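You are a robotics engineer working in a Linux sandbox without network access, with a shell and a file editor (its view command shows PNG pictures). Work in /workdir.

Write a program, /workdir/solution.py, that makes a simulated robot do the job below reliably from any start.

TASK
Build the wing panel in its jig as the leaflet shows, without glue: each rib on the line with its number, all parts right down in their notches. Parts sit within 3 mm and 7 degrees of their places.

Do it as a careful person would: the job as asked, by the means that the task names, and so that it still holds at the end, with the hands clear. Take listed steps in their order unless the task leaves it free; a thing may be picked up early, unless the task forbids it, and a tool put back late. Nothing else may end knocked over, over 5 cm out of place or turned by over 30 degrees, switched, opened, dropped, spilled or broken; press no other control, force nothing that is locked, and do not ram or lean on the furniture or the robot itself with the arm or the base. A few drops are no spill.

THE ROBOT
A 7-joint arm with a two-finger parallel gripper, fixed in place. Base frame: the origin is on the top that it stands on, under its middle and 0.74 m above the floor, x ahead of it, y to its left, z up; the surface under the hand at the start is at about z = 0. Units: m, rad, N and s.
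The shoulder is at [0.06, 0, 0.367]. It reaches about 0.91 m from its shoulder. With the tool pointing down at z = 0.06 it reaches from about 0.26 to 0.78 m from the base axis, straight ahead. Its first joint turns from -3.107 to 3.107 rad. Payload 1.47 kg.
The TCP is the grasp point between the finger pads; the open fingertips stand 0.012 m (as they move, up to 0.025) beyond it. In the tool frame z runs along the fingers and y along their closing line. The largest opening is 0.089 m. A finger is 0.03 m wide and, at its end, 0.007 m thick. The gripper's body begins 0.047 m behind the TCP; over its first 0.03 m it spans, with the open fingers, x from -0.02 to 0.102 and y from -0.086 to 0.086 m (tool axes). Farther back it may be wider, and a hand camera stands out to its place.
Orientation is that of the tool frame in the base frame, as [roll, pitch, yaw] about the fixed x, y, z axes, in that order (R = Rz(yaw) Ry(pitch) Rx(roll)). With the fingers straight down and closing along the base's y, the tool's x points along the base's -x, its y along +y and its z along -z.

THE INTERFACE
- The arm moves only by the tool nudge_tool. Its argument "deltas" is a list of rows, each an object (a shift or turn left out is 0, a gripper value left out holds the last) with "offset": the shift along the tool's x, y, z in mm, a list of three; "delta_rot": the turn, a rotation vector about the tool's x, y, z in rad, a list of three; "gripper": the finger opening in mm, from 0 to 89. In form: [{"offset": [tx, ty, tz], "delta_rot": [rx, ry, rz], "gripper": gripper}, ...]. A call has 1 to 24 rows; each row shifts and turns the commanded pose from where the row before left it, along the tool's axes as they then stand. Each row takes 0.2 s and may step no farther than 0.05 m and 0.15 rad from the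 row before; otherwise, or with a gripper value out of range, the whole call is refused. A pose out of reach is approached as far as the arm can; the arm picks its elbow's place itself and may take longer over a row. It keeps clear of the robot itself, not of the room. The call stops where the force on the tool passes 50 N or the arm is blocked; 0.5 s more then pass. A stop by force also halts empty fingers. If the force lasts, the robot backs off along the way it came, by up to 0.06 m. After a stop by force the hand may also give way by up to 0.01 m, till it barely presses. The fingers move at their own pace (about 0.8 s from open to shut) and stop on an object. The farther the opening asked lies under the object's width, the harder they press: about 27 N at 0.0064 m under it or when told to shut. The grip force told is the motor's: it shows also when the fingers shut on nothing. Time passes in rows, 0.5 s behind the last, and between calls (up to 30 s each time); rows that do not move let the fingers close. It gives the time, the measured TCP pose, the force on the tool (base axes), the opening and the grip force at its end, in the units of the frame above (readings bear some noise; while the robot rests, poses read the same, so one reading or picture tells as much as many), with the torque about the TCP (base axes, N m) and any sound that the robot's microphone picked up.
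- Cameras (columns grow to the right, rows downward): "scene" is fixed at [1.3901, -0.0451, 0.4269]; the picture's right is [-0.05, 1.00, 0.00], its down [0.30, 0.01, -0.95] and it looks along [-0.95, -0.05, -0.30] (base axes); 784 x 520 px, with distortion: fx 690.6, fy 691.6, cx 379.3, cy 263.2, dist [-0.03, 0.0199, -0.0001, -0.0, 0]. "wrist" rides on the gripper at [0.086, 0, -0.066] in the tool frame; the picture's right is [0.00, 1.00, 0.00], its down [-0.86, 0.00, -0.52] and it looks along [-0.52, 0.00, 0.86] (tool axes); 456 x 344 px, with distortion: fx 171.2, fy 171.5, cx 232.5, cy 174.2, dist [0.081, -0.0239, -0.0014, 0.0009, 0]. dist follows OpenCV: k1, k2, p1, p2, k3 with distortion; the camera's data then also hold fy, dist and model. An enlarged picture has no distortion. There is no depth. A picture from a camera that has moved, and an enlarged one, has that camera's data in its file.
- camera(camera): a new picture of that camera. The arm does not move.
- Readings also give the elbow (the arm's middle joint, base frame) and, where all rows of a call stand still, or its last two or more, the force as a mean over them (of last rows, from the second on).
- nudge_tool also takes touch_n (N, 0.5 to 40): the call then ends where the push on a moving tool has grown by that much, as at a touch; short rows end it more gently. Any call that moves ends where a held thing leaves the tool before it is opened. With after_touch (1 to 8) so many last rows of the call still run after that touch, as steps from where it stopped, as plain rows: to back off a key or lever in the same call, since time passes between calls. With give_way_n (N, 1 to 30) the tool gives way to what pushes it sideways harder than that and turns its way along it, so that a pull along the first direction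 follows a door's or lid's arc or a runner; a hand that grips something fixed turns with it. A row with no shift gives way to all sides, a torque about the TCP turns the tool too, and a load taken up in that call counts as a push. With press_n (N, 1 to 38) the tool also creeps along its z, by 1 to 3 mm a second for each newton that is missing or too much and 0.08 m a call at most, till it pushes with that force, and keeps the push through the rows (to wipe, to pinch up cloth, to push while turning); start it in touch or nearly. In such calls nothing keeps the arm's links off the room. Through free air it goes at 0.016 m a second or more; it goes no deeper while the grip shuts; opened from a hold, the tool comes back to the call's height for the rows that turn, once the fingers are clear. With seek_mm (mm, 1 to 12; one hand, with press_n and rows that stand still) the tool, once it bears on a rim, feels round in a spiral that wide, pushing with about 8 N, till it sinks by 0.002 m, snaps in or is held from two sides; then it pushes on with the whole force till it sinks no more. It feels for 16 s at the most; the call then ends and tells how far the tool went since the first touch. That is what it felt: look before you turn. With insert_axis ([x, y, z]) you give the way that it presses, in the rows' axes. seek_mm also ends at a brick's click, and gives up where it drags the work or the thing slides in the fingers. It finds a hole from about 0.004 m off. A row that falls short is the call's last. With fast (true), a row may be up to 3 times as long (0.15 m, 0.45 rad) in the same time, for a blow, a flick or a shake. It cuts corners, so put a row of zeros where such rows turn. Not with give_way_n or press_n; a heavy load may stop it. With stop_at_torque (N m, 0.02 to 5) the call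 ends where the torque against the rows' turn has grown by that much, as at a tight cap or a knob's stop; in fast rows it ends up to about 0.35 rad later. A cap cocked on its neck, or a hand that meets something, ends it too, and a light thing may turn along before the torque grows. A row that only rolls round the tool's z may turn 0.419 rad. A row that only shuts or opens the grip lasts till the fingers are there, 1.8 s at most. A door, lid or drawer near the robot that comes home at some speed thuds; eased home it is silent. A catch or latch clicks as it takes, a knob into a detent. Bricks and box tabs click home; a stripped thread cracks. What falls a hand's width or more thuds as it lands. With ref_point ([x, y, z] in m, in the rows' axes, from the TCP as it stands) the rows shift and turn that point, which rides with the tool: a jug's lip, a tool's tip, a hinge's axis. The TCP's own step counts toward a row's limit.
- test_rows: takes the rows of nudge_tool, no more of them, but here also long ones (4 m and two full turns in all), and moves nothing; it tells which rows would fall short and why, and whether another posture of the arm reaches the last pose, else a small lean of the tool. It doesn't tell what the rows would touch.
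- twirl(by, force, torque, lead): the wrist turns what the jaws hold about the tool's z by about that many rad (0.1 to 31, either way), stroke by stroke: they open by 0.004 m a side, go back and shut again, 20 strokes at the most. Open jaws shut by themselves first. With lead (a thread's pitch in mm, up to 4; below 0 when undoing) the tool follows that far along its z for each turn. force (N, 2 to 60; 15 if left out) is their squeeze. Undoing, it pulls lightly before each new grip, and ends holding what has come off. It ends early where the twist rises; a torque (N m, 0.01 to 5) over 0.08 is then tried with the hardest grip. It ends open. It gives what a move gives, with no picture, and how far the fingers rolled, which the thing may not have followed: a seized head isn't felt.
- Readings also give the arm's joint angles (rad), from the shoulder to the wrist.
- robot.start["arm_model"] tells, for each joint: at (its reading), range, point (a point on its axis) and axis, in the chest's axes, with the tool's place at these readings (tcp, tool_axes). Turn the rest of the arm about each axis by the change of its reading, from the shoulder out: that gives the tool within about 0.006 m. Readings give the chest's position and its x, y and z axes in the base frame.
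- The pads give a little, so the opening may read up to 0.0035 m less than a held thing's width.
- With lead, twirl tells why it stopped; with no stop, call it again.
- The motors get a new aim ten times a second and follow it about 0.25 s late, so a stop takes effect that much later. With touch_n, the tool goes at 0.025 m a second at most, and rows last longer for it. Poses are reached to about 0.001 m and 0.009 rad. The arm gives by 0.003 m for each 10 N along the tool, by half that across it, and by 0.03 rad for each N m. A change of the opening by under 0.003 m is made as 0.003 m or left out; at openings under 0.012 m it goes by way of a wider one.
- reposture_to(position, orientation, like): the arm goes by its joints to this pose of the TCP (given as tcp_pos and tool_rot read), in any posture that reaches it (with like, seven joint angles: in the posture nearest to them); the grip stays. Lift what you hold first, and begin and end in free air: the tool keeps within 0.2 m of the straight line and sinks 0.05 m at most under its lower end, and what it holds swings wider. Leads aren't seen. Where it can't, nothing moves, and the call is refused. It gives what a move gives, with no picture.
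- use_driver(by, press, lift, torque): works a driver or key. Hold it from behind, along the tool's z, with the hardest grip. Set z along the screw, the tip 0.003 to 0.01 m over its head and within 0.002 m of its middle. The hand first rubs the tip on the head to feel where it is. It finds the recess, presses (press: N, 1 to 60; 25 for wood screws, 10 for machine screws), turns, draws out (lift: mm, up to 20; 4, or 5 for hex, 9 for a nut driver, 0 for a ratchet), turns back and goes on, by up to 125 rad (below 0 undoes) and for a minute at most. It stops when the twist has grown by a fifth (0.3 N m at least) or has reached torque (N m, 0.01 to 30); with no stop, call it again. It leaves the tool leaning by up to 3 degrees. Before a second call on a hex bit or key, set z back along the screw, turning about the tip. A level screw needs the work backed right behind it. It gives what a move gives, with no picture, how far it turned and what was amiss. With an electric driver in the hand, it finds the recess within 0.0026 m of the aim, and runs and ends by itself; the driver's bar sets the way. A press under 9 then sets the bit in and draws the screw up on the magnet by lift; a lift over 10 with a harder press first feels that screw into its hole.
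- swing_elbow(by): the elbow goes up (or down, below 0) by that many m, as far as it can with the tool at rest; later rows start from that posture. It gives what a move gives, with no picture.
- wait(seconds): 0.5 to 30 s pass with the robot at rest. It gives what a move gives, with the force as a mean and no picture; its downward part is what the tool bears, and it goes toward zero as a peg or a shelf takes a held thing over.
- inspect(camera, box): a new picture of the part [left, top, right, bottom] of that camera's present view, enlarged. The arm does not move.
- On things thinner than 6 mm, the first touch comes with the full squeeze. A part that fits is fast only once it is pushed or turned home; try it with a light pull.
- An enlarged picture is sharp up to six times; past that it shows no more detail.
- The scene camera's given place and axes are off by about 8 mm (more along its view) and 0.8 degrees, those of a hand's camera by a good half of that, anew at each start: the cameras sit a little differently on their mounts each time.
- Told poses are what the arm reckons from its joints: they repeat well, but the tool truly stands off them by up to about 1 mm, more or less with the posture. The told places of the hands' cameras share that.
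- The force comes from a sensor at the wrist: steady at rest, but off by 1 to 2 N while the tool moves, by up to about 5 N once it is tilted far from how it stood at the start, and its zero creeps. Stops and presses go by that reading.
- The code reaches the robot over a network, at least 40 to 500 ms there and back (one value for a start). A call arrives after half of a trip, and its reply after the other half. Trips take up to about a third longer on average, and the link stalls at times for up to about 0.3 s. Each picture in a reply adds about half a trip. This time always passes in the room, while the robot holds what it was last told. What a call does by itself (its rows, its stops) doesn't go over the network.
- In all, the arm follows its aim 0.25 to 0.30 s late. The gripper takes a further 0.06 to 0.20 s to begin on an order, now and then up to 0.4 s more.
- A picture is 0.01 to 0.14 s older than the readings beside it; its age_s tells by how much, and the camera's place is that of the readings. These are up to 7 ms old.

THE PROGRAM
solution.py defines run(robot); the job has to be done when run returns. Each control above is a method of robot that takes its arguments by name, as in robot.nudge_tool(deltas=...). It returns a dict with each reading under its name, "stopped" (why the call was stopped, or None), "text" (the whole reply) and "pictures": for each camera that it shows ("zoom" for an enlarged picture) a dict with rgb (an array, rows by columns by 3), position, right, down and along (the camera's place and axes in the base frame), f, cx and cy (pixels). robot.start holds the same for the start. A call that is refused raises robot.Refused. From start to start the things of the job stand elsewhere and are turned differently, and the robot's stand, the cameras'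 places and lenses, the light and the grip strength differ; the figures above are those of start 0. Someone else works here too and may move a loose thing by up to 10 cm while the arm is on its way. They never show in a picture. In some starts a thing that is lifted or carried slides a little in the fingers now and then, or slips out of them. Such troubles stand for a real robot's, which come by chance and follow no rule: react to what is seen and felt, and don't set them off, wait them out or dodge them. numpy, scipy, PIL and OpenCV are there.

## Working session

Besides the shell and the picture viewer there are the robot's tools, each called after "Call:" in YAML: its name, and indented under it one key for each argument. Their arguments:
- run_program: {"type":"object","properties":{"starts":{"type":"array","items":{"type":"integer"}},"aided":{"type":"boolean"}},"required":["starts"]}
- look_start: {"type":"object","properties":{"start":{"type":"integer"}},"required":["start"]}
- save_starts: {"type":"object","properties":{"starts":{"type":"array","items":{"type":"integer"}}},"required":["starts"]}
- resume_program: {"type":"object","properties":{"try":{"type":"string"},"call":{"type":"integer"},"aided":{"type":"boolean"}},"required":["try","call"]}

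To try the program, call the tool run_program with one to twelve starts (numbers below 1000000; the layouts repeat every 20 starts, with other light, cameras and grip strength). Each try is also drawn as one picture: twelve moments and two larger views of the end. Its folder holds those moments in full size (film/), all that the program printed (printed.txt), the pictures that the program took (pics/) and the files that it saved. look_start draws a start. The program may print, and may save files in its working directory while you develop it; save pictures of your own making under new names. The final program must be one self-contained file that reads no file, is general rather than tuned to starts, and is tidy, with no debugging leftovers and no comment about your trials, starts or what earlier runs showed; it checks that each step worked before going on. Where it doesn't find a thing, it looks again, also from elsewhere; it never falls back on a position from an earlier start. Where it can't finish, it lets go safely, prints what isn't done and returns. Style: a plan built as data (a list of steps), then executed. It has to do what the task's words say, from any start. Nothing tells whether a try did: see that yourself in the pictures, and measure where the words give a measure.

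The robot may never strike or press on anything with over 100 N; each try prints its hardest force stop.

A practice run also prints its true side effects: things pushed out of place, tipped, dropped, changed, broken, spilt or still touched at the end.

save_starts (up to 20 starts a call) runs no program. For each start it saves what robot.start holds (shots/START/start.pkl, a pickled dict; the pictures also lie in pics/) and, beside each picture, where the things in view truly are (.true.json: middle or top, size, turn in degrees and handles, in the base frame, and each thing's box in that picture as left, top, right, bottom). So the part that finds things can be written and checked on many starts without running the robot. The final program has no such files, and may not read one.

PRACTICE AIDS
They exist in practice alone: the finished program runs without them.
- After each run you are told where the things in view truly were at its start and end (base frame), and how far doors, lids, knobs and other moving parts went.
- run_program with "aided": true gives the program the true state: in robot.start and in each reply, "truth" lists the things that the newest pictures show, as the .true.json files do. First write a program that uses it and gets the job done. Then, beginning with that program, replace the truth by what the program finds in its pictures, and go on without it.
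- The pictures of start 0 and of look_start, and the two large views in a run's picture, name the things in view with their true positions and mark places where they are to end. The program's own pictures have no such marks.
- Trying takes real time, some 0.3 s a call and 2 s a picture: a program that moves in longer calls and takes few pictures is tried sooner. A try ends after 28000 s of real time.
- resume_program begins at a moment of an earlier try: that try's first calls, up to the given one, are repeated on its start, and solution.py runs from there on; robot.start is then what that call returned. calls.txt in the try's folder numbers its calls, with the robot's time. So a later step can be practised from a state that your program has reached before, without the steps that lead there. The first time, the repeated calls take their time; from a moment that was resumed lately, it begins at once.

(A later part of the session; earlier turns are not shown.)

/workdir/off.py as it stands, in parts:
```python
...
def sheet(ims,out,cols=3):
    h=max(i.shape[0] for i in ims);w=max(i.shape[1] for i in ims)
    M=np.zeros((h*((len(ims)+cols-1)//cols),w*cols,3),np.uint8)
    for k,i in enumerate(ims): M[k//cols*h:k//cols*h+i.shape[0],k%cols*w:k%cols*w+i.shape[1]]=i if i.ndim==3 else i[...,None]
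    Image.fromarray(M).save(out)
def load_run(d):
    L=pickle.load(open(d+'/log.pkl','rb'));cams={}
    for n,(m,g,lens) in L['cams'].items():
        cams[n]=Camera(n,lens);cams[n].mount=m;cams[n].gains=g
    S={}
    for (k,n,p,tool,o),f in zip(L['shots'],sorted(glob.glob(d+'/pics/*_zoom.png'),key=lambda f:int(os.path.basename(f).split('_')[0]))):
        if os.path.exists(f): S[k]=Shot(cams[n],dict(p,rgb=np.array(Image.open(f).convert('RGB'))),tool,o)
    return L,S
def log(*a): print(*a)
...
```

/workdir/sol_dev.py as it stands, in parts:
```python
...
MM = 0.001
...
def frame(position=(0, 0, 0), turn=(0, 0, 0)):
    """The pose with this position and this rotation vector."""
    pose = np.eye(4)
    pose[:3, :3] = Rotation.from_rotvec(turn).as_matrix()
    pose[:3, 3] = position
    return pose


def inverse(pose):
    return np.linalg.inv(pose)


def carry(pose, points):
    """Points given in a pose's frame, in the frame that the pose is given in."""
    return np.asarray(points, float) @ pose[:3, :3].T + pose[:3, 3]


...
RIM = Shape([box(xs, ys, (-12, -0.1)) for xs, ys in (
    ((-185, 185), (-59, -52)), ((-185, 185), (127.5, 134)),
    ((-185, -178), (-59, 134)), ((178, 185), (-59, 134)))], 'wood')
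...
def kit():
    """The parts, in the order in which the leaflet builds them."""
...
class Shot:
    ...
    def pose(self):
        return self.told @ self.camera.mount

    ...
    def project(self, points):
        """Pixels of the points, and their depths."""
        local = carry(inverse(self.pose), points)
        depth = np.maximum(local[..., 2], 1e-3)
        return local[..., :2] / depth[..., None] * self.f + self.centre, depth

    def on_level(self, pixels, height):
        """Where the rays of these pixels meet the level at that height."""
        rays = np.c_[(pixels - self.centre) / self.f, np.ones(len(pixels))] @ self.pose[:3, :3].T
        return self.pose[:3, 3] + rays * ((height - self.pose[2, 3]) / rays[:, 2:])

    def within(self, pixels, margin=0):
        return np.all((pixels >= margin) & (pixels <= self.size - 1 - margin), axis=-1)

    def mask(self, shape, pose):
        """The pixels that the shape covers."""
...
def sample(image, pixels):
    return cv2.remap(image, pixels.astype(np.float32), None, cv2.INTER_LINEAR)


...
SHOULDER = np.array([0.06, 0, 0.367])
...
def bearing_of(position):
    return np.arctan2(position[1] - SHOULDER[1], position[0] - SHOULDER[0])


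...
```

```bash
cd /workdir && cat src/f_bench.py src/dev_log.py src/dev_drop.py mkres.py off.py
```

```text
# ---------------------------------------------------------------- keeping track of things

LOOKING_HEIGHT = 0.16       # of the TCP
TIPPING_PLACE = np.array([0.45, 0.10, 0.28])    # where the hand has room to turn past level
LEAFLET_LINE = 0.14         # beyond this y of the jig's frame the hand keeps high


def ends_of(part, pose):
    return carry(pose, [(x, *part.middle[1:]) for x in (part.low[0], part.high[0])])


def room_round(part, pose, margin=0.015):
    return carry(pose, box(*zip(part.low - margin, part.high + margin)))


def apart(part, pose, other):
    """How far the part's corners are, at the most, from where they are in another pose."""
    corners = part.shape.corners
    return np.linalg.norm(carry(pose, corners) - carry(other, corners), axis=1).max()


def bare_spots(shot, jig, part):
    """Poses in easy reach where the shot shows only the bench's own colour round the part."""
    hue = cv2.GaussianBlur(shot.rgb / (shot.rgb.sum(-1, keepdims=True) + 1), (0, 0), 1)
    offsets = np.arange(-150, 151) * 2 * MM
    level = np.dstack([*np.meshgrid(shot.pose[0, 3] + offsets, shot.pose[1, 3] + offsets),
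                       np.zeros((len(offsets),) * 2)])
    pixels = shot.project(level)[0]
    seen = shot.within(pixels, 2)
    hue = sample(hue, pixels)
    near_jig = np.linalg.norm(level - jig[:3, 3], axis=2) < 0.35
    bare = np.linalg.norm(hue - np.median(hue[seen & near_jig], axis=0), axis=2) < 0.035
    bare |= sample(ndimage.binary_dilation(shot.mask(part.shape, part.pose), iterations=4)
                   .astype(np.float32), pixels) > 0.5
    room = ndimage.distance_transform_edt(np.pad(bare & seen, 1))[1:-1, 1:-1] * 2 * MM
    line = np.outer(np.linspace(-0.6, 0.6, 15) * part.length, (1, 0, 0))
    spots = []
    for middle in level[::5, ::5][room[::5, ::5] > 0.04]:
        for turn in (0.5, 0.25, 0.75):
            spot = frame(middle, (0, 0, bearing_of(middle) + turn * np.pi))
            cells = (carry(spot, line) - level[0, 0])[:, 1::-1].T / (2 * MM)
            if (ndimage.map_coordinates(room, cells, order=0).min() > 0.03
                    and 0.33 < np.linalg.norm((middle - SHOULDER)[:2]) < 0.6):
                spots.append(spot)
    return spots


class Bench:
    """Finds the jig and the parts, and remembers where they are."""

    def __init__(self, arm, parts):
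        self.arm, self.parts = arm, parts
        self.jig = None
        self.scene_usable = False

    def known(self, but=None):
        """The shapes and poses of the wooden things whose places are known."""
        return [(RIM, self.jig)] + [(part.shape, part.pose) for part in self.parts
                                    if part.pose is not None and part is not but]

    def seat_of(self, part):
        return self.jig @ part.seat

    def find_jig(self):
        arm = self.arm
        arm.go(arm.lifted_to(0.40))
        arm.raise_elbow((0.45, -0.08, 0.40), 0)
        for x, y in ((0.45, -0.15), (0.45, 0.15), (0.35, -0.35), (0.55, -0.3), (0.35, 0.35)):
            arm.go(drawn_into_reach(pointing_down((x, y, 0.38), 0)), opening=0)
            shot = arm.shoot(arm.wrist, box((x - 0.3, x + 0.23), (y - 0.3, y + 0.3), (0,)))
            self.jig = spot_jig(shot)
            if self.jig is not None:
                balance_white(shot, self.jig)
                return
        raise Trouble('the jig is nowhere to be seen')

    def measure_jig(self):
        """Views the jig from several sides, for its pose and for the cameras' mounts."""
        arm, shots = self.arm, []
        board = carry(self.jig, np.array(box((-210, 210), (-85, 155), (0,))) * MM)
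        for turn, distance, lean in ((0, 0.32, 0), (-1, 0.32, 0), (-1, 0.13, 0), (-0.5, 0.13, 0),
                                     (-0.5, 0.22, 0.4), (-0.5, 0.22, -0.4), (-0.5, 0.30, 0)):
            toward = pointing_down(carry(self.jig, (0, 0.02, 0)), heading_of(self.jig) + turn * np.pi)
            arm.go(drawn_into_reach(toward @ frame(turn=(lean, 0, 0)) @ frame((0, 0, -distance))))
            shots.append(arm.shoot(arm.wrist, board))
        jig, agreed = calibrate(shots, self.jig, [0.03, 0.03, MM, 0.001, 0.001, 0.05])
        if agreed < 0.6:
            raise Trouble('the views of the jig do not agree')
        self.jig = jig
        shot = arm.shoot(arm.scene, board)
        balance_white(shot, jig)
        agreed2 = calibrate([shot], jig, [1e-6] * 6)[1]
        self.scene_usable = agreed2 > 0.6
        log('jig', np.round(step_between(np.eye(4), self.jig), 4), round(agreed, 2), round(agreed2, 2))

    def from_afar(self, points):
        """The scene camera's picture of the points, if it can be relied on."""
        return [self.arm.shoot(self.arm.scene, points)] if self.scene_usable else []

    def look_down(self, points, height=LOOKING_HEIGHT, aside=(0, 0, 0)):
        """Brings the hand camera over the points, with the hand turned away from the leaflet."""
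        arm, forward = self.arm, -self.jig[:3, 1]
        depth = np.ptp(points @ forward)
        height = max(height, depth / 0.95 - 0.04)
        eye = (points.min(0) + points.max(0)) / 2 + aside
        eye = eye + forward * max(depth / 2 - 0.2 * (height + 0.04), 0)
        tcp = eye - forward * arm.wrist_on_tool[0, 3]
        pose = pointing_down((*tcp[:2], height), np.arctan2(forward[1], forward[0]))
        arm.travel(drawn_into_reach(pose), LOOKING_HEIGHT)

    def close_ups(self, ends, half_width=0.03):
        """Pictures of a strip from one side and from straight above; a long one in two halves."""
        along = unit((ends[1] - ends[0]) * (1, 1, 0))
        across = np.cross(along, (0, 0, 1))
        if abs(across @ self.jig[:3, 1]) > 0.7:
            across *= -np.sign(across @ self.jig[:3, 1])
        else:
            across *= np.sign(across @ (self.jig[:3, 3] - ends[0]))
        pieces = np.linspace(*ends, 3 if np.linalg.norm(ends[1] - ends[0]) > 0.2 else 2)
        around = [np.array([end + 0.018 * a * along + half_width * b * across
                            for end in piece for a in (-1, 1) for b in (-1, 1)])
                  for piece in zip(pieces, pieces[1:])]
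        shots = []
        for aside in (0.1, 0):
            self.look_down(np.vstack(around), aside=aside * across)
            shots += [self.arm.shoot(self.arm.wrist, points) for points in around]
        return shots

    def accounted_for(self, ends):
        """Whether a strip of wood is just a side of a part whose place is known."""
        points = np.linspace(*ends, 9)
        return any(shape.holds(carry(inverse(pose), points), 12 * MM).mean() > 0.75
                   for shape, pose in self.known()[1:])

    def search_round(self, x, y, height):
        """Finds the parts that lie near a place in the jig's frame and are not known there."""
        area = carry(self.jig, box((x - 0.24, x + 0.24), (y - 0.17, y + 0.17), (0,)))
        self.look_down(area, height)
        overview, shots = self.arm.shoot(self.arm.wrist, area), []
        for ends in strips(overview, self.known()):
            middle = carry(inverse(self.jig), ends.mean(0))
            loose = [part for part in self.parts
                     if part.pose is None or not (part.done or part.is_spar)]
            options = list(guesses(overview, ends, one_of_each(loose)))
            if (options and abs(middle[0] - x) < 0.18 and middle[1] < LEAFLET_LINE
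                    and wholly_seen(overview, ends) and not self.accounted_for(ends)):
                if not shots or not all(wholly_seen(shot, ends) for shot in shots):
                    shots = self.close_ups(ends)
                part, pose, agreed = best_match(shots, options, self.known())
                log('  identify', np.round(ends.mean(0), 3), part.name, round(agreed, 2))
                if agreed > 0.65:
                    part.pose = upright_if_square(part, pose)

    def search(self, part):
        """Looks over the bench until the part is found, and notes the others on the way."""
        if part.left_at is not None:
            self.search_round(*carry(inverse(self.jig), part.left_at)[:2], 0.26)
        for shift, height in ((0, 0.30), (-0.12, 0.28), (0.1, 0.24)):
            if part.pose is not None:
                return
            for x, y in ((0, -0.09), (-0.28, -0.01), (0.28, -0.03)):
                if any(other.pose is None for other in self.parts):
                    self.search_round(x, y + shift, height)
        if part.pose is None:
            raise Trouble(f'the {part.name} is nowhere to be seen')

    def clear_spot(self, part):
        """A pose on the bare bench, in easy reach, with room for the part and the fingers."""
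        spots = []
        for x, y in ((0.28, -0.14), (0, -0.2), (-0.25, -0.15)):
            area = carry(self.jig, box((x - 0.24, x + 0.24), (y - 0.17, y + 0.17), (0,)))
            self.look_down(area, 0.30)
            spots += bare_spots(self.arm.shoot(self.arm.wrist, area), self.jig, part)
            if spots:
                return min(spots, key=lambda spot: np.linalg.norm(spot[:2, 3] - TIPPING_PLACE[:2]))
        raise Trouble('there is no bare spot on the bench')

    def refit(self, part, shots):
        """Refines the part's pose in new shots; forgets the pose if they do not show the part."""
        pose, edges = fit(shots, [part.shape], part.pose, LOOSE, (5, 3, 1.5, 1, 1), self.known(but=part))
        agreed = agreement([found for found in edges if found.shot.camera is self.arm.wrist])
        log('  refit', part.name, np.round([agreement([e]) for e in edges], 2), np.round(step_between(part.pose, pose) / MM, 1))
        part.pose = pose if agreed > 0.7 else None

    def locate(self, part):
        """Takes a fresh look at the part, wherever it has got to."""
        if part.pose is not None:
            shots = self.close_ups(ends_of(part, part.pose))
            if apart(part, part.pose, self.seat_of(part)) < 0.02:
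                shots += self.from_afar(room_round(part, part.pose))
            self.refit(part, shots)
        if part.pose is None:
            self.search(part)


# ---- development only
import pickle, time
_SHOTS=[];_TRUTH={};_ELB=[];_TEXT=[];_ROBOT=[None];_N=[0]
def log(*a):
    _TEXT.append('[%d] '%_N[0]+' '.join(str(x) for x in a))
_shoot=Arm.shoot
def shoot(self,camera,points=None):
    s=_shoot(self,camera,points)
    _SHOTS.append((_N[0],camera.name,dict(position=s.told[:3,3],right=s.told[:3,0],down=s.told[:3,1],along=s.told[:3,2],f=s.f,cx=s.centre[0],cy=s.centre[1]),self.at,self.opening))
    return s
Arm.shoot=shoot
class _Robot:
    def __init__(s,r): s.r=r;s.start=r.start
    def __getattr__(s,n):
        def call(**k):
            _N[0]+=1
            rep=getattr(s.r,n)(**k)
            if rep.get('truth'): _TRUTH[_N[0]]=rep['truth']
            extra=[l for l in str(rep.get('text','')).split('\n') if 'sound' in l.lower() or 'hear' in l.lower()]
            if 'elbow' in rep: _ELB.append((_N[0],*rep['tcp_pos'],*rep['elbow'],*rep['joint angles'],*rep['wrist_force'],rep['opening'],rep['time_s']))
            if rep.get('stopped') or extra: log('    ~',n,rep.get('stopped'),extra)
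            return rep
        return call
_run=run
_B=[]
_init=Builder.__init__
def _new(self,robot): _init(self,robot);_B.append(self)
Builder.__init__=_new
_FIRST={}
_install=Builder.install
def _inst(self,part):
    try: return _install(self,part)
    finally:
        for p in self.parts:
            if p.pose is not None and not p.done: _FIRST.setdefault(p.name,p.pose)
Builder.install=_inst
def run(robot):
    np.set_printoptions(suppress=True,linewidth=200)
    try: _run(_Robot(robot))
    except Exception as e:
        import traceback;log(traceback.format_exc());print('EXC',repr(e))
    finally:
        b=_B[0]
        open('log.txt','w').write('\n'.join(_TEXT)+'\n')
        pickle.dump(dict(first={p.name:_FIRST.get(p.name) for p in b.parts},truth=_TRUTH,shots=_SHOTS,elb=_ELB,jig=b.bench.jig,cams={c.name:(c.mount,c.gains,{k:v for k,v in c.lens.items()}) for c in (b.arm.wrist,b.arm.scene)},parts={p.name:p.pose for p in b.parts}),open('log.pkl','wb'))


# ---- development only: drops parts on purpose
_DROP=dict(left=None,done=set(),rng=None)
_follow=Arm.follow
def follow(self,poses,opening=None,stride=0.045,**o):
    if _DROP['left'] is None or not _B[0].holds(): return _follow(self,poses,opening,stride,**o)
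    at=self.aim
    for i,p in enumerate(poses):
        d=np.linalg.norm((p-at)[:3,3])
        if d>_DROP['left']:
            mid=stepped(at,step_between(at,p)*_DROP['left']/d);_DROP['left']=None
            _follow(self,list(poses[:i])+[mid],opening,stride,**o)
            _follow(self,[p],self.opening+.009,stride);self.grip(0)
            log('DROPPED at',np.round(mid[:3,3],3));self.stopped='dropped on purpose';return False
        _DROP['left']-=d;at=p
    return _follow(self,poses,opening,stride,**o)
Arm.follow=follow
_seat=Builder.seat
def seat(self,part,grasp):
    if _DROP['rng'] is None: _DROP['rng']=np.random.default_rng(int(abs(self.bench.jig[0,3])*1e7))
    if part.name not in _DROP['done'] and WHICH(part) and _DROP['rng'].random()<SHARE:
        far=np.linalg.norm((self.bench.seat_of(part)-part.pose)[:3,3])
        _DROP['left']=_DROP['rng'].uniform(0.015,far+0.05) if _DROP['rng'].random()<.6 else _DROP['rng'].uniform(.015,.12)
    _DROP['done'].add(part.name)
    try: _seat(self,part,grasp)
    finally: _DROP['left']=None
Builder.seat=seat
"""mkres.py rundir first_part [count] [extra code file]: a dev solution.py that goes on from a logged state"""
import sys,pickle,base64,os,numpy as np
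os.system('sh mk.sh')
from solution import *
L=pickle.load(open(sys.argv[1]+'/log.pkl','rb'))
first=int(sys.argv[2]);count=int(sys.argv[3]) if len(sys.argv)>3 else 12
k,n,p,tool,o=[s for s in L['shots'] if s[1]=='wrist'][-1]
cams={n:(m,g,{k:(v.shape if k=='rgb' else v) for k,v in lens.items()}) for n,(m,g,lens) in L['cams'].items()}
parts=L.get('first',L['parts'])
st=dict(jig=L['jig'],cams=cams,parts=parts,wot=inverse(tool)@told_pose(p))
extra=open(sys.argv[4]).read() if len(sys.argv)>4 else 'def prelude(b): pass\n'
open('solution.py','a').write(f'''
import base64
_ST=pickle.loads(base64.b64decode({base64.b64encode(pickle.dumps(st))!r}))
{extra}
def _run(robot):
    lens={{n:dict(c[2],rgb=np.zeros(c[2]['rgb'],np.uint8)) for n,c in _ST['cams'].items()}}
    robot.start=dict(robot.wait(seconds=0.5),pictures=lens)
    b=Builder(robot);a=b.arm;a.wrist_on_tool=_ST['wot']
    for c in (a.wrist,a.scene): c.mount,c.gains=_ST['cams'][c.name][:2]
    b.bench.jig=_ST['jig'];b.bench.scene_usable=True
    for i,p in enumerate(b.parts):
        p.pose=_ST['parts'][p.name] if i>={first} else b.bench.seat_of(p);p.done=i<{first}
    b.built={first}
    prelude(b)
    build(b,b.parts[{first}:{first+count}])
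''')
import pickle,json,glob,time,importlib,sys,os
os.system('cat src/a_geom.py src/b_vision.py src/c_arm.py '+' '.join(sorted(glob.glob('src/[d-z]_*.py')))+' > sol_dev.py')
from sol_dev import *
from PIL import Image
def load_log(d):
    L,pics=pickle.load(open(d+'/log.pkl','rb'))
    cams={n:Camera(n,pics[n]) for n in ('wrist','scene')}
    S={}
    for tag,n,p,tool,o in L: S.setdefault(tag,[]).append(Shot(cams[n],p,tool,o))
    return cams,S
def truth(n):
    d=json.load(open(f'shots/{n%20}/pics/000_scene.true.json'));return d if isinstance(d,list) else d['things']
def draw(shot,items=(),edges=(),k=2):
    im=cv2.resize(np.clip(shot.raw,0,255).astype(np.uint8),None,fx=k,fy=k,interpolation=cv2.INTER_CUBIC)
    for shape,pose in items:
        for q in shot.project(carry(pose,shape.points))[0]:
            if shot.within(q): cv2.circle(im,tuple(int(v) for v in (q+.5)*k),0,(0,255,255),-1)
    for e,pose in edges:
        if e.shot is not shot: continue
        X=carry(inverse(shot.pose)@pose,e.points);m=np.sum(X*e.planes,1);Y=X-m[:,None]*e.planes
        for q,mm in zip(Y[:,:2]/Y[:,2:]*shot.f+shot.centre,m):
            cv2.circle(im,tuple(int(v) for v in (q+.5)*k),1,(0,255,0) if abs(mm)<.0005 else (255,0,255),-1)
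    return im
def sheet(ims,out,cols=3):
    h=max(i.shape[0] for i in ims);w=max(i.shape[1] for i in ims)
    M=np.zeros((h*((len(ims)+cols-1)//cols),w*cols,3),np.uint8)
    for k,i in enumerate(ims): M[k//cols*h:k//cols*h+i.shape[0],k%cols*w:k%cols*w+i.shape[1]]=i if i.ndim==3 else i[...,None]
    Image.fromarray(M).save(out)
def load_run(d):
    L=pickle.load(open(d+'/log.pkl','rb'));cams={}
    for n,(m,g,lens) in L['cams'].items():
        cams[n]=Camera(n,lens);cams[n].mount=m;cams[n].gains=g
    S={}
    for (k,n,p,tool,o),f in zip(L['shots'],sorted(glob.glob(d+'/pics/*_zoom.png'),key=lambda f:int(os.path.basename(f).split('_')[0]))):
        if os.path.exists(f): S[k]=Shot(cams[n],dict(p,rgb=np.array(Image.open(f).convert('RGB'))),tool,o)
    return L,S
def log(*a): print(*a)
import sol_dev; sol_dev.log=log
```

```bash
cd /workdir && cat src/g_build.py
```

```text
# ---------------------------------------------------------------- handling parts

SPARE = 14 * MM             # how much wider than a part the fingers open
HOVER = 0.04                # over a part or its seat
CARRYING_HEIGHT = 0.09      # of the TCP
RIB_GRIP = -25 * MM         # behind the spar notches
TOLERANCE = 3 * MM
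IN_HAND = [0.005, 0.5 * MM, 0.005, 0.005, 0.1, 0.005]      # how a held part may have slid


class Grasp:
    """A pose of the tool astride a part, which stands upright in the given axes.

    The pads meet it at a place along it, with the fingertips so far above its underside.
    """

    def __init__(self, part, axes, above, place, way, pitch, lean):
        points = carry(inverse(axes) @ part.pose, part.shape.points)
        section = points[np.abs(points[:, 0] - place) < 15 * MM]
        low, high = section.min(0), section.max(0)
        self.width = round(high[1] - low[1], 4)
        turned = frame(turn=(lean, 0, 0)) @ pointing_down((0, 0, 0), way) @ frame(turn=(0, pitch, 0))
        pads = carry(turned, (0, 0, fingertip_depth(self.width) - 8 * MM))
        lowest = carry(turned, hand(self.width + SPARE).corners)[:, 2].min()
        middle = (place - pads[0], (low[1] + high[1]) / 2 - pads[1], low[2] + above - lowest)
        self.tool = axes @ frame(middle) @ turned
        upward = (axes @ frame(turn=(lean, 0, 0)))[:3, 2]
        self.hover = leaned_into_reach(frame(upward * HOVER) @ self.tool)
        self.depth = high[2] - low[2] - above


def twist(pose, way):
    """How far the hand's last joint is turned when the hand is lined up with the pose."""
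    return abs(wrapped(heading_of(pose) + way - bearing_of(pose[:3, 3])))


def plainest_first(poses, best_place, places, pitches, leans):
    """All options (place, way, pitch, lean) for a grasp that serves at each of the poses."""
    twists = {way: max(twist(pose, way) for pose in poses) for way in (0, np.pi)}

    def cost(option):
        place, way, pitch, lean = option
        return (60 * abs(place - best_place) + 0.3 * twists[way] + 5 * (twists[way] > 2.9)
                + abs(pitch) + 10 * abs(lean))

    return sorted(itertools.product(places, twists, pitches, leans), key=cost)


def squared_up(part, held):
    """The part's pose in the tool's frame once the pads lie flat on its sides."""
    pads = np.array([0, 0, fingertip_depth(part.width) - 8 * MM])
    side = held[:3, 1] * np.sign(held[1, 1])
    turned = frame(pads, np.cross(side, (0, 1, 0))) @ frame(-pads) @ held
    return frame((0, -carry(turned, part.middle)[1], 0)) @ turned


def levelled(part):
    """Level axes at a part, with x along it."""
    return frame(part.pose[:3, 3], (0, 0, heading_of(part.pose)))


def balance_point(part):
    """The place along a part of its centre of mass."""
    volumes = [ConvexHull(solid).volume for solid in part.shape.solids]
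    return np.average([solid[:, 0].mean() for solid in part.shape.solids], weights=volumes)


class Builder:
    """Takes parts from where they lie and sets them into the jig."""

    def __init__(self, robot):
        self.arm = Arm(robot)
        self.parts = kit()
        self.bench = Bench(self.arm, self.parts)
        self.in_hand = None         # the part in the fingers,
        self.held = None            # its pose in the tool's frame,
        self.taken_from = None      # and its pose before it was taken
        self.bad_grasps = []
        self.built = 0              # how many of the parts have been seated so far

    def can_work_at(self, part, tool, width):
        """Whether the arm gets there, with the fingers, open or shut, clear of all but the part."""
        if not (in_reach(tool) and in_reach(raised(tool, HOVER))) or any(
                np.linalg.norm((tool - bad)[:3, 3]) < 7 * MM for bad in self.bad_grasps):
            return False
        bench, back = self.bench, inverse(tool)
        points = np.vstack([carry(back @ pose, shape.points)
                            for shape, pose in bench.known(but=part) + [(BLOCKS, bench.jig)]])
        points = points[np.linalg.norm(points, axis=1) < 0.09]
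        return not any(hand(opening).holds(points, 0.8 * MM).any()
                       for opening in (width, width + SPARE))

    def seating_grasp(self, part):
        """The plainest grasp that serves both for taking the part and for seating it, or None."""
        seat = self.bench.seat_of(part)
        if part.is_rib:
            above, options = 4 * MM, plainest_first(
                (part.pose, seat), RIB_GRIP, RIB_GRIP + np.arange(-10, 11) * 4 * MM,
                np.arange(-3, 4) * 0.15, np.arange(-14, 15) * 0.02)
        else:
            above, options = 2 * MM, plainest_first(
                (part.pose, seat), 0, np.arange(-40, 41) * 3 * MM, [0], [0])
        for option in options:
            grasp = Grasp(part, part.pose, above, *option)
            if self.can_work_at(part, grasp.tool, grasp.width):
                held = squared_up(part, inverse(grasp.tool) @ part.pose)
                if self.can_work_at(part, seat @ inverse(held), grasp.width):
                    log('  grasp', np.round(option, 3))
                    return grasp
        return None

    def tipping_grasp(self, part):
        """A grasp on the edges of a rib that lies flat, at its balance point, or None."""
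        if not part.is_rib or abs(part.pose[2, 1]) < 0.995:
            return None
        axes = levelled(part)
        way = 0 if part.pose[:3, 2] @ axes[:3, 1] > 0 else np.pi
        grasp = Grasp(part, axes, 0, balance_point(part), way, 0, 0)
        usable = twist(axes, way) < 2.9 and self.can_work_at(part, grasp.tool, grasp.width)
        return grasp if usable else None

    def any_grasp(self, part):
        """The plainest grasp from above on a part that may lie in any way."""
        axes = levelled(part)
        places = np.arange(part.low[0] + 8 * MM, part.high[0] - 8 * MM, 5 * MM) * np.hypot(*part.pose[:2, 0])
        options = plainest_first([axes], balance_point(part), places, np.arange(-3, 4) * 0.15,
                                 np.arange(-5, 6) * 0.04)
        for above in np.array([0, 2, 5, 10]) * MM:
            for option in options:
                grasp = Grasp(part, axes, above - abs(option[3]) * 0.04, *option)
                if grasp.depth > 2 * MM and self.can_work_at(part, grasp.tool, grasp.width):
                    log('  any grasp', above, np.round(option, 3))
                    return grasp
        raise Trouble(f'the fingers cannot get at the {part.name}')

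    def approach(self, part, grasp):
        """Brings the open fingers over the part, and makes sure that it is still there."""
        arm = self.arm
        arm.travel(grasp.hover, CARRYING_HEIGHT, opening=grasp.width + SPARE)
        shot = arm.shoot(arm.wrist, room_round(part, part.pose))
        seen, edges = fit([shot], [part.shape], part.pose, [3 * MM] * 3 + [0.003, 0.003, 0.02],
                          (3, 1.5, 1), self.bench.known(but=part))
        log('  hover', round(agreement(edges), 2), np.round(step_between(part.pose, seen) / MM, 1))
        if agreement(edges) < 0.6 or apart(part, seen, part.pose) > 3 * MM:
            raise Trouble(f'the {part.name} is no longer where it was')

    def take(self, part, grasp, fallen=False):
        """Takes the part up. Beside a fallen part the fingers feel their way down to whatever
        it lies on."""
        arm = self.arm
        self.approach(part, grasp)
        if fallen:
            arm.go(raised(grasp.tool, grasp.depth + 8 * MM))
            astride = arm.press_down(raised(grasp.tool, MM), 3) < grasp.depth - 2.5 * MM
            arm.follow([raised(arm.aim, MM)])
        else:
            astride = arm.follow([grasp.tool], touch_n=8)
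        if not astride:
            self.bad_grasps.append(grasp.tool)
            raise Trouble(f'the fingers met something on their way to the {part.name}')
        arm.grip(0)
        log('  shut', arm.opening, np.round(step_between(grasp.tool, arm.at) / MM, 1), arm.force)
        self.in_hand, self.held, self.taken_from = part, inverse(arm.at) @ part.pose, part.pose
        part.home = part.pose if part.home is None else part.home
        part.pose, part.done = None, False
        if not self.holds() or (not fallen and abs(arm.opening - part.width) > 3 * MM):
            self.bad_grasps.append(grasp.tool)
            self.let_go(self.taken_from)
            raise Trouble(f'the fingers did not close on the {part.name}')
        if not fallen:
            self.held = squared_up(part, self.held)
        if not arm.follow([grasp.hover], stride=0.008):
            raise Trouble(arm.stopped)

    def holds(self):
        return self.in_hand is not None and self.arm.opening > 1.5 * MM

    def carry_to(self, tool):
        """Carries what is held to a pose of the tool; a long strip is turned in the open."""
        arm, part = self.arm, self.in_hand
        if not part.is_rib and abs(wrapped(heading_of(tool) - heading_of(arm.aim))) > 0.5:
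            open_space = (*carry(self.bench.jig, (0, -0.1, 0))[:2], CARRYING_HEIGHT)
            for turned in (arm.aim, tool):
                arm.travel(pointing_down(open_space, heading_of(turned)), CARRYING_HEIGHT)
        arm.travel(tool, CARRYING_HEIGHT)
        if not self.holds():
            raise Trouble(f'the {part.name} has slipped out of the fingers')

    def lower(self, pose, firm):
        """Lowers the held part to the pose, pressing no harder than firm; tells if it got there."""
        put = pose @ inverse(self.held)
        self.arm.go(raised(put, HOVER), raised(put, 0.02))
        return self.arm.press_down(put, firm) < 3 * MM

    def let_go(self, pose=None):
        """Opens the fingers and draws them up from the part, which should be at the pose."""
        arm, part = self.arm, self.in_hand
        arm.grip(arm.opening + SPARE)
        part.pose, part.left_at, self.in_hand = pose, arm.at[:3, 3], None
        arm.go(arm.lifted_to(arm.aim[2, 3] + HOVER))

    def lay_down(self, pose):
        self.carry_to(raised(pose @ inverse(self.held), HOVER))
        self.lower(pose, 4)
        self.let_go(pose)

    def look_in_hand(self, doubt):
        """Takes the cameras' word for how the part is held, if it has slid by more than the doubt."""
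        arm, bench, part = self.arm, self.bench, self.in_hand
        expected = arm.at @ self.held
        shots = [arm.shoot(arm.wrist, carry(arm.at, box((0, 0.11), (-0.02, 0.02), (0.005,)))),
                 *bench.from_afar(room_round(part, expected))]
        fits = [fit(shots, [part.shape], expected, IN_HAND, reaches, bench.known())
                for reaches in ((1.5, 1, 1), (3, 1.5, 1, 1), (8, 6, 4, 2.5, 1.5, 1, 1))]
        pose, edges = max(fits, key=lambda fitted: agreement(fitted[1], inner=1))
        log('  in hand', np.round([agreement(f[1], inner=1) for f in fits], 2), np.round([agreement([e]) for e in edges], 2), np.round(step_between(expected, pose) / MM, 1))
        seen = squared_up(part, inverse(arm.at) @ pose)
        if apart(part, seen, self.held) > doubt:
            self.held = seen

    def seat(self, part, grasp):
        """Takes the part to its seat, presses it lightly home and lets go."""
        seat = self.bench.seat_of(part)
        self.take(part, grasp)
        for doubt in (2 * MM, 0, 0):
            self.carry_to(raised(seat @ inverse(self.held), HOVER))
            self.look_in_hand(doubt)
            if self.lower(seat, 13):
                self.let_go(seat)
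                return
            log('  JAM')
        self.lay_down(self.taken_from)
        self.look_over()
        raise Trouble(f'the {part.name} met something on its way down')

    def fetch(self, part):
        """Lays a part that lies awkwardly on the bare bench."""
        grasp, spot = self.any_grasp(part), self.bench.clear_spot(part)
        pose = spot @ frame((-part.middle[0], 0, 0)) @ inverse(levelled(part)) @ part.pose
        self.take(part, grasp, fallen=True)
        self.lay_down(raised(pose, -carry(pose, part.shape.corners)[:, 2].min()))

    def stand_up(self, part, grasp):
        """Stands a flat rib up. Held by its edges with the hand turned just past level, it tips
        onto the lower pad as the fingers open, and they then close on its faces."""
        arm, spot = self.arm, self.bench.clear_spot(part)
        self.take(part, grasp, fallen=True)
        self.carry_to(pointing_down(TIPPING_PLACE, 0))
        for angle in np.radians(np.arange(101, 110, 2)):
            arm.go(pointing_down(TIPPING_PLACE, 0) @ frame(turn=(angle, 0, 0)))
            arm.grip(arm.opening + 4 * MM)
            arm.grip(0)
            log('  tipped', np.degrees(angle), arm.opening)
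            if arm.opening < 8 * MM:
                break
        put = pointing_down(spot[:3, 3] + (0, 0, fingertip_depth(part.width)), heading_of(spot))
        arm.go(pointing_down(TIPPING_PLACE, 0), raised(put, HOVER), raised(put, 0.015))
        arm.press_down(put, 3)
        arm.follow([raised(arm.aim, MM)])
        arm.grip(arm.opening + 8 * MM)      # it drops the last bit, and is set straight again
        arm.grip(0)
        self.let_go()

    def is_seated(self, part):
        seat = self.bench.seat_of(part)
        if part.is_spar and part.pose[:3, 0] @ seat[:3, 0] < 0:
            part.pose = part.pose @ frame(turn=(0, 0, np.pi))
        log('  misfit', round(apart(part, part.pose, seat) / MM, 1))
        return apart(part, part.pose, seat) < TOLERANCE

    def straighten_arm(self):
        """Brings the elbow back up if it has wandered to one side."""
        arm, jig = self.arm, self.bench.jig
        if abs(arm.joints[2]) > 0.3:
            place, heading = (*carry(jig, (0, -0.06, 0))[:2], 0.22), heading_of(jig) - np.pi / 2
            arm.travel(pointing_down(place, heading), 0.22)
            arm.raise_elbow(place, heading)

    def install(self, part):
        """Looks at the part and brings it a step nearer to its seat, until it sits there."""
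        log(part.name)
        for _ in range(6):
            self.straighten_arm()
            self.bench.locate(part)
            part.done = self.is_seated(part)
            if part.done:
                self.built = max(self.built, self.parts.index(part) + 1)
                self.bad_grasps.clear()
                return
            self.uncover(part)
            if part.pose[2, 2] > 0.94 and (grasp := self.seating_grasp(part)):
                self.seat(part, grasp)
            elif grasp := self.tipping_grasp(part):
                self.stand_up(part, grasp)
            else:
                self.fetch(part)
        raise Trouble(f'the {part.name} does not come to sit right')

    def uncover(self, part):
        """Takes the parts that were built over this one back to where they first lay."""
        for later in self.parts[:self.parts.index(part):-1]:
            if later.done and not (later.is_rib and part.is_rib):
                self.bench.locate(later)
                if grasp := self.seating_grasp(later):
                    self.take(later, grasp)
                    self.lay_down(later.home)

    def look_over(self):
        """Checks that the parts that have been seated still sit right, and seats them again if not."""
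        bench, shots = self.bench, []
        for line in (-0.02, 0.07):
            shots += bench.close_ups(carry(bench.jig, [(-0.165, line, 0.01), (0.165, line, 0.01)]), 0.055)
        shots += bench.from_afar(carry(bench.jig, RIM.corners))
        for part in self.parts:
            if part.done:
                pose, edges = fit(shots, [part.shape], part.pose, LOOSE, (3, 1.5, 1, 1), bench.known(but=part))
                log('  over', part.name, round(agreement(edges), 2), round(agreement(edges, 1), 2), round(apart(part, pose, bench.seat_of(part)) / MM, 1))
                part.done = agreement(edges) > 0.5 and apart(part, pose, bench.seat_of(part)) < TOLERANCE + MM
        for part in self.parts[:self.built]:
            if not part.done:
                self.install(part)

    def clear_hand(self):
        """Puts back what is still held, and lifts the hand clear."""
        arm = self.arm
        if self.holds():
            self.lay_down(self.taken_from)
        if self.in_hand:
            self.in_hand.left_at, self.in_hand = arm.at[:3, 3], None
        arm.go(arm.lifted_to(LOOKING_HEIGHT))


def carry_out(builder, name, action):
    """Tries a step a few times, and tells whether it is done."""
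    for _ in range(5):
        try:
            action()
            return True
        except Trouble as trouble:
            log('TROUBLE', trouble)
            print(f'Trouble as I {name}: {trouble}.')
            builder.clear_hand()
    return False


def build(builder, parts):
    plan = [*((f'seat the {part.name}', functools.partial(builder.install, part)) for part in parts),
            ('look the panel over', builder.look_over)]
    while plan and carry_out(builder, *plan[0]):
        plan.pop(0)
    builder.clear_hand()
    if plan:
        print('Not done:', '; '.join(name for name, _ in plan))


def run(robot):
    b = Builder(robot)
    b.bench.find_jig()
    b.bench.measure_jig()
    build(b, b.parts)
```

View /workdir/start0/pics/000_scene.png

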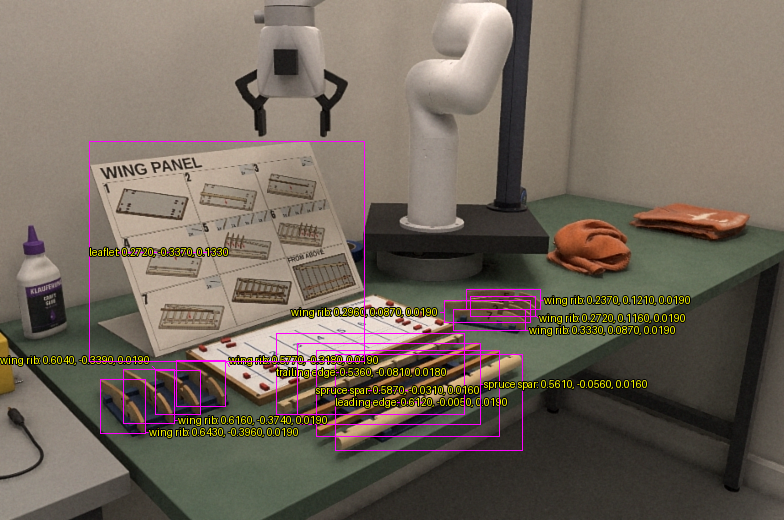

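```bash
cd /workdir && ls runs && cat runs/017_start13/log.txt | tail -60 | cut -c1-200; cat mont.py; ls shots | head -30
```

```text
002_start1
003_start0
004_start0
005_start0
006_start0
007_start2
008_start0
008_start2
008_start3
008_start4
009_start0
010_start0
011_start0
012_start14
012_start3
012_start4
012_start7
013_start1
013_start10
013_start3
013_start4
013_start5
013_start6
013_start8
013_start9
014_start9
015_start9
016_start1
017_start11
017_start12
017_start13
017_start15
[93]   refit lower spar [1. 1. 1. 1.] [0.1 0.  0.1 4.7 0.5 0.2]
[93]   misfit 181.2
[93]   grasp [0.    3.142 0.    0.   ]
[95]   hover 1.0 [ 0.   0.6  0.5 -0.  -0.  -0.6]
[97]   shut 0.0081 [-0.5  0.2  0.4  0.8 -2.8  3.6] [0.  0.  0.4]
[101]   in hand [0.9 0.9 0.9] [0.83 0.85] [ 0.1  0.9 -0.1 -0.5 -0.4 -5. ]
[103]   ease [-0.   0.5  0.7] [ 2.2 -1.5  0.9]
[104]   ease [ 0.5  0.3 -0.2] [-0.3  0.2  3.2]
[114]   refit lower spar [0.96 0.94 0.89 0.95 0.8 ] [ 0.3 -0.1 -0.1 -2.   1.  -2.4]
[114]   misfit 0.6
[114] trailing edge
[120]   refit trailing edge [0.94 0.96 0.89 0.88] [-0.  -0.   0.1  5.2 -0.2 -0.3]
[120]   misfit 245.4
[120]   grasp [0.    3.142 0.    0.   ]
[122]   hover 0.94 [ 0.9  0.6  0.   0.   0.1 -0.9]
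[124]   shut 0.0128 [-1.  -0.2  0.3  5.9 -1.3 -3.6] [0.1 0.2 0.3]
[128]   in hand [0.78 0.78 0.78] [0.64 0.86] [ 0.7  0.9 -0.5 -0.7 -1.  -6.1]
[130]   ease [ 1.1 -0.2  2.2] [1.4 0.4 1.9]
[131]   ease [0.4 0.  0.5] [0.9 0.3 2.7]
[132]   ease [0.4 0.  0.4] [-1.7  1.7  9. ]
[142]   refit trailing edge [0.74 0.92 0.89 0.89 0.73] [-0.   0.2  0.  19.3  0.8 -2.8]
[142]   misfit 0.7
[142] rib 1
[148]   refit rib 1 [0.93 1.  ] [-0.1  0.1  0.8 -4.8 -7.5  0.3]
[148]   misfit 148.5
[148]   grasp [-0.025  0.     0.3   -0.04 ]
[150]   hover 1.0 [ 0.5  0.6  0.2  0.2  0.1 -0.7]
[152]   shut 0.0041 [1.7 0.7 0.2 0.1 5.7 0.5] [-0.2  0.3  0.5]
[156] DROPPED at [ 0.685 -0.384  0.084]
[156] TROUBLE dropped on purpose
[157] rib 1
[163]        rib 1 9520 [0.847 0.866] [-0.    1.    0.01] 44
[163]        rib 2 9398 [0.788 0.816] [-0.01  1.    0.01] 44
[163]        rib 3 9222 [0.789 0.783] [-0.02  1.    0.01] 44
[163]   identify [ 0.689 -0.396  0.018] rib 1 0.85
[163]   misfit 176.5
[163]   any grasp 0.0 [-0.095  0.     0.    -0.08 ]
[167]   hover 0.99 [ 0.8  0.1 -0.1 -0.  -0.2  1.5]
[170]   ease [-0.9  0.6  1.2] [ 0.1 -0.1  0.3]
[171]   ease [-0.6  0.4 -0.9] [-0.2 -0.1  0.2]
[172]   ease [-0.8  0.4 -3.2] [-0.4  0.   0.3]
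[175]   shut 0.0168 [-0.3 -0.8  0.8  3.4 -6.5 -7.1] [0.2 0.4 0.5]
[180]   ease [0.2 0.1 1.1] [ 0.1 -0.2  0.2]
[181]   ease [ 0.3  0.4 -0.7] [ 0.  -0.1  0.3]
[182]   ease [ 0.3 -0.2 -2.9] [-0.3  0.2  1.3]
[184]     ~ nudge_tool None ['heard: thud']
[191]   refit rib 1 [0. 0.] [ 0. -0.  0.  0.  0.  0.]
[199]        top spar 16397 [0.997 0.997] [-0.    0.01  1.  ] 134
[199]   identify [0.529 0.026 0.018] top spar 1.0
[217] TROUBLE the rib 1 is nowhere to be seen
[218] rib 1
[239] TROUBLE the rib 1 is nowhere to be seen
[240] rib 1
[248]        rib 6 -334 [0.387 0.358] [-0.  0. -1.] 45
[248]        rib 6 -377 [0.337 0.354] [ 0.    0.02 -1.  ] -135
[248]        rib 8 -389 [0.586 0.414] [-0.02 -0.    1.  ] -135
[248]   identify [ 0.355 -0.04   0.018] rib 6 0.39
[266] TROUBLE the rib 1 is nowhere to be seen
[267] rib 1
[288] TROUBLE the rib 1 is nowhere to be seen
import sys
from PIL import Image
def mont(files,out,cols=2,scale=1.0):
    ims=[Image.open(f).convert('RGB') for f in files]
    if scale!=1: ims=[i.resize((int(i.width*scale),int(i.height*scale)),Image.LANCZOS) for i in ims]
    w=max(i.width for i in ims);h=max(i.height for i in ims)
    M=Image.new('RGB',(w*cols,h*((len(ims)+cols-1)//cols)))
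    for k,i in enumerate(ims): M.paste(i,((k%cols)*w,(k//cols)*h))
    M.save(out)
if __name__=='__main__':
    mont(sys.argv[4:],sys.argv[1],int(sys.argv[2]),float(sys.argv[3]))
0
1
10
11
12
13
14
15
16
17
18
19
2
3
4
5
6
7
8
9
```

```bash
cd /workdir && cat > t8.py <<'E'
from off import *
import sol_dev
rows=[]
ims=[]
for d in ['017_start13','017_start11','017_start12','017_start15','016_start1']:
    L,S=load_run('runs/'+d)
    jig=L['jig']
    for k,s in S.items():
        if s.camera.name=='wrist' and s.pose[2,3]>0.33 and k>20:
            c=carry(inverse(jig),s.on_level(s.size[None]/2.,0))[0]
            rows.append((d,k,np.round(c,2)))
            if c[0]>0.15 and c[1]<-0.1 and len(ims)<6:
                rgb=cv2.GaussianBlur(s.rgb,(0,0),1.5)
                hue=rgb/(rgb.sum(-1,keepdims=True)+1)
                med=np.median(hue.reshape(-1,3),0)
                dist=np.linalg.norm(hue-med,axis=2)
                lb=np.log(rgb.sum(-1)+1);lb-=np.median(lb)
                print(d,k,np.round(med,3),np.median(rgb.reshape(-1,3),0),np.round(np.percentile(dist,[25,50,60]),3),np.round(hue[10,200],3),rgb[10,200])
                ims+= [s.raw.astype(np.uint8),np.clip(dist/0.05*255,0,255).astype(np.uint8),np.clip(128+lb*200,0,255).astype(np.uint8)]
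print(rows)
sheet(ims,'tmp/a.png',3)
E
python3 t8.py | cut -c1-600
```

```text
017_start13 165 [0.324 0.335 0.324] [83.20072 94.30377 85.80495] [0.013 0.032 0.034] [0.335 0.333 0.329] [110.73922  110.282295 108.85655 ]
017_start13 193 [0.333 0.334 0.327] [84.084076 96.792625 86.73586 ] [0.004 0.006 0.019] [0.336 0.334 0.327] [107.11728 106.48747 104.15752]
[('017_start13', 22, array([-0.  , -0.09, -0.01])), ('017_start13', 42, array([-0.29,  0.01, -0.01])), ('017_start13', 48, array([ 0.28, -0.04, -0.01])), ('017_start13', 159, array([-0.31,  0.01, -0.01])), ('017_start13', 165, array([ 0.28, -0.14, -0.01])), ('017_start13', 193, array([ 0.19, -0.29, -0.01])), ('017_start13', 201, array([-0.  , -0.09, -0.01])), ('017_start13', 203, array([-0.3 ,  0.01, -0.01])), ('017_start13', 205, array([ 0.28, -0.03, -0.01])), ('017_start13', 207, array([-0.  , -0.21, -0.01])), ('017_start13', 209, array([-0.31, -0.08, -0.01])), ('017_start13', 211, array([ 0
```

View /workdir/tmp/a.png

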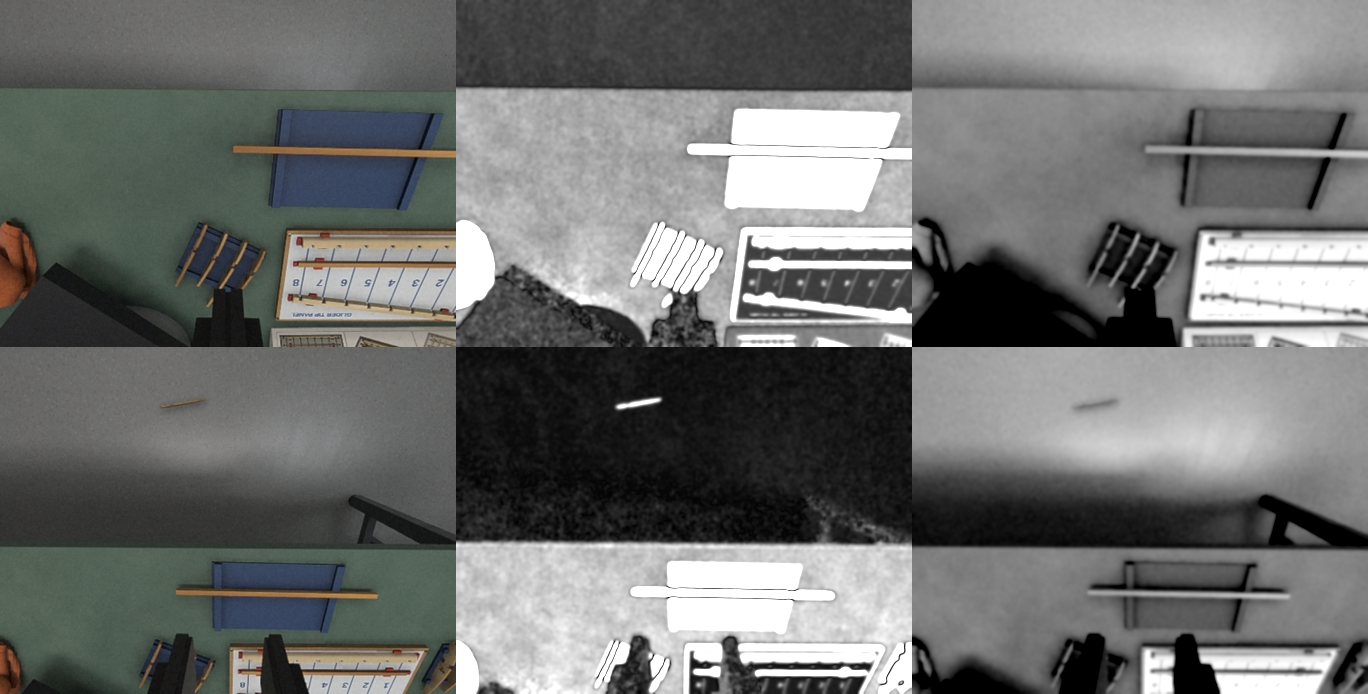

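```bash
cd /workdir && python3 - <<'E'
import re
s=open('src/f_bench.py').read()
a=s.index('def bare_spots');b=s.index('class Bench')
new='''def bare_bench(shot, jig, part):
    """A grid of points on the bench's level, and how far the bare bench reaches round each.

    Bare bench has the colour that surrounds the jig, and is all of a piece with it.
    """
    offsets = np.arange(-150, 151) * 2 * MM
    level = np.dstack([*np.meshgrid(shot.pose[0, 3] + offsets, shot.pose[1, 3] + offsets),
                       np.zeros((len(offsets),) * 2)])
    pixels = shot.project(level)[0]
    seen = shot.within(pixels, 2)
    rgb = cv2.GaussianBlur(shot.rgb, (0, 0), 1.2)
    hue = sample(rgb / (rgb.sum(-1, keepdims=True) + 1), pixels)
    x, y = np.moveaxis(carry(inverse(jig), level)[..., :2], -1, 0)
    outside = np.maximum(np.abs(x) - RIM.corners[:, 0].max(), RIM.corners[:, 1].min() - y)
    surround = seen & (outside > 4 * MM) & (outside < 24 * MM) & (y < 0.1)
    if surround.sum() < 200:
        return level, np.zeros(seen.shape)
    bare = np.linalg.norm(hue - np.median(hue[surround], axis=0), axis=2) < 0.02
    itself = ndimage.binary_dilation(shot.mask(part.shape, part.pose), iterations=4)
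    bare |= sample(itself.astype(np.float32), pixels) > 0.5
    pieces = ndimage.label(ndimage.median_filter(bare, 3) & seen)[0]
    bare = (pieces > 0) & np.isin(pieces, pieces[surround])
    return level, ndimage.distance_transform_edt(np.pad(bare, 1))[1:-1, 1:-1] * 2 * MM


def bare_spots(shot, jig, part):
    """Poses in easy reach where the bench has room for the part and for the fingers."""
    level, room = bare_bench(shot, jig, part)
    line = np.outer(np.linspace(-0.6, 0.6, 15) * part.length, (1, 0, 0))
    spots = []
    for middle in level[::5, ::5][room[::5, ::5] > 0.04]:
        for turn in (0.5, 0.25, 0.75):
            spot = frame(middle, (0, 0, bearing_of(middle) + turn * np.pi))
            cells = (carry(spot, line) - level[0, 0])[:, 1::-1].T / (2 * MM)
            if (ndimage.map_coordinates(room, cells, order=0).min() > 0.03
                    and 0.33 < np.linalg.norm((middle - SHOULDER)[:2]) < 0.6):
                spots.append(spot)
    return spots


'''
open('src/f_bench.py','w').write(s[:a]+new+s[b:])
E
cat > t8.py <<'E'
from off import *
import sol_dev
ims=[]
for d in sorted(glob.glob('runs/01[2-7]_*')):
    try: L,S=load_run(d)
    except Exception as e: print(d,e);continue
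    jig=L['jig']
    done=False
    for k,s in S.items():
        if s.camera.name=='wrist' and s.pose[2,3]>0.33 and k>20:
            c=carry(inverse(jig),s.on_level(s.size[None]/2.,0))[0]
            if c[0]>0.2 and c[1]>-0.16 and (not done or c[1]<-0.1) and len(ims)<20:
                done=True
                p=kit()[3];p.pose=frame((2,0,0))
                level,room=bare_bench(s,jig,p)
                spots=bare_spots(s,jig,p)
                im=s.raw.astype(np.uint8).copy()
                px=s.project(level)[0]
                for q in px[(room>0)&(room<0.0031)]:
                    if s.within(q): im[int(q[1]),int(q[0])]=(255,255,0)
                for sp in spots:
                    q=s.project(sp[:3,3])[0];cv2.circle(im,(int(q[0]),int(q[1])),1,(255,0,255),-1)
                cv2.putText(im,d[5:]+' %d'%len(spots),(5,20),0,.6,(255,255,255),1)
                ims.append(cv2.resize(im,None,fx=.8,fy=.8))
sheet(ims,'tmp/a.png',4)
E
python3 t8.py | cut -c1-600
```

```text
(no output)
```

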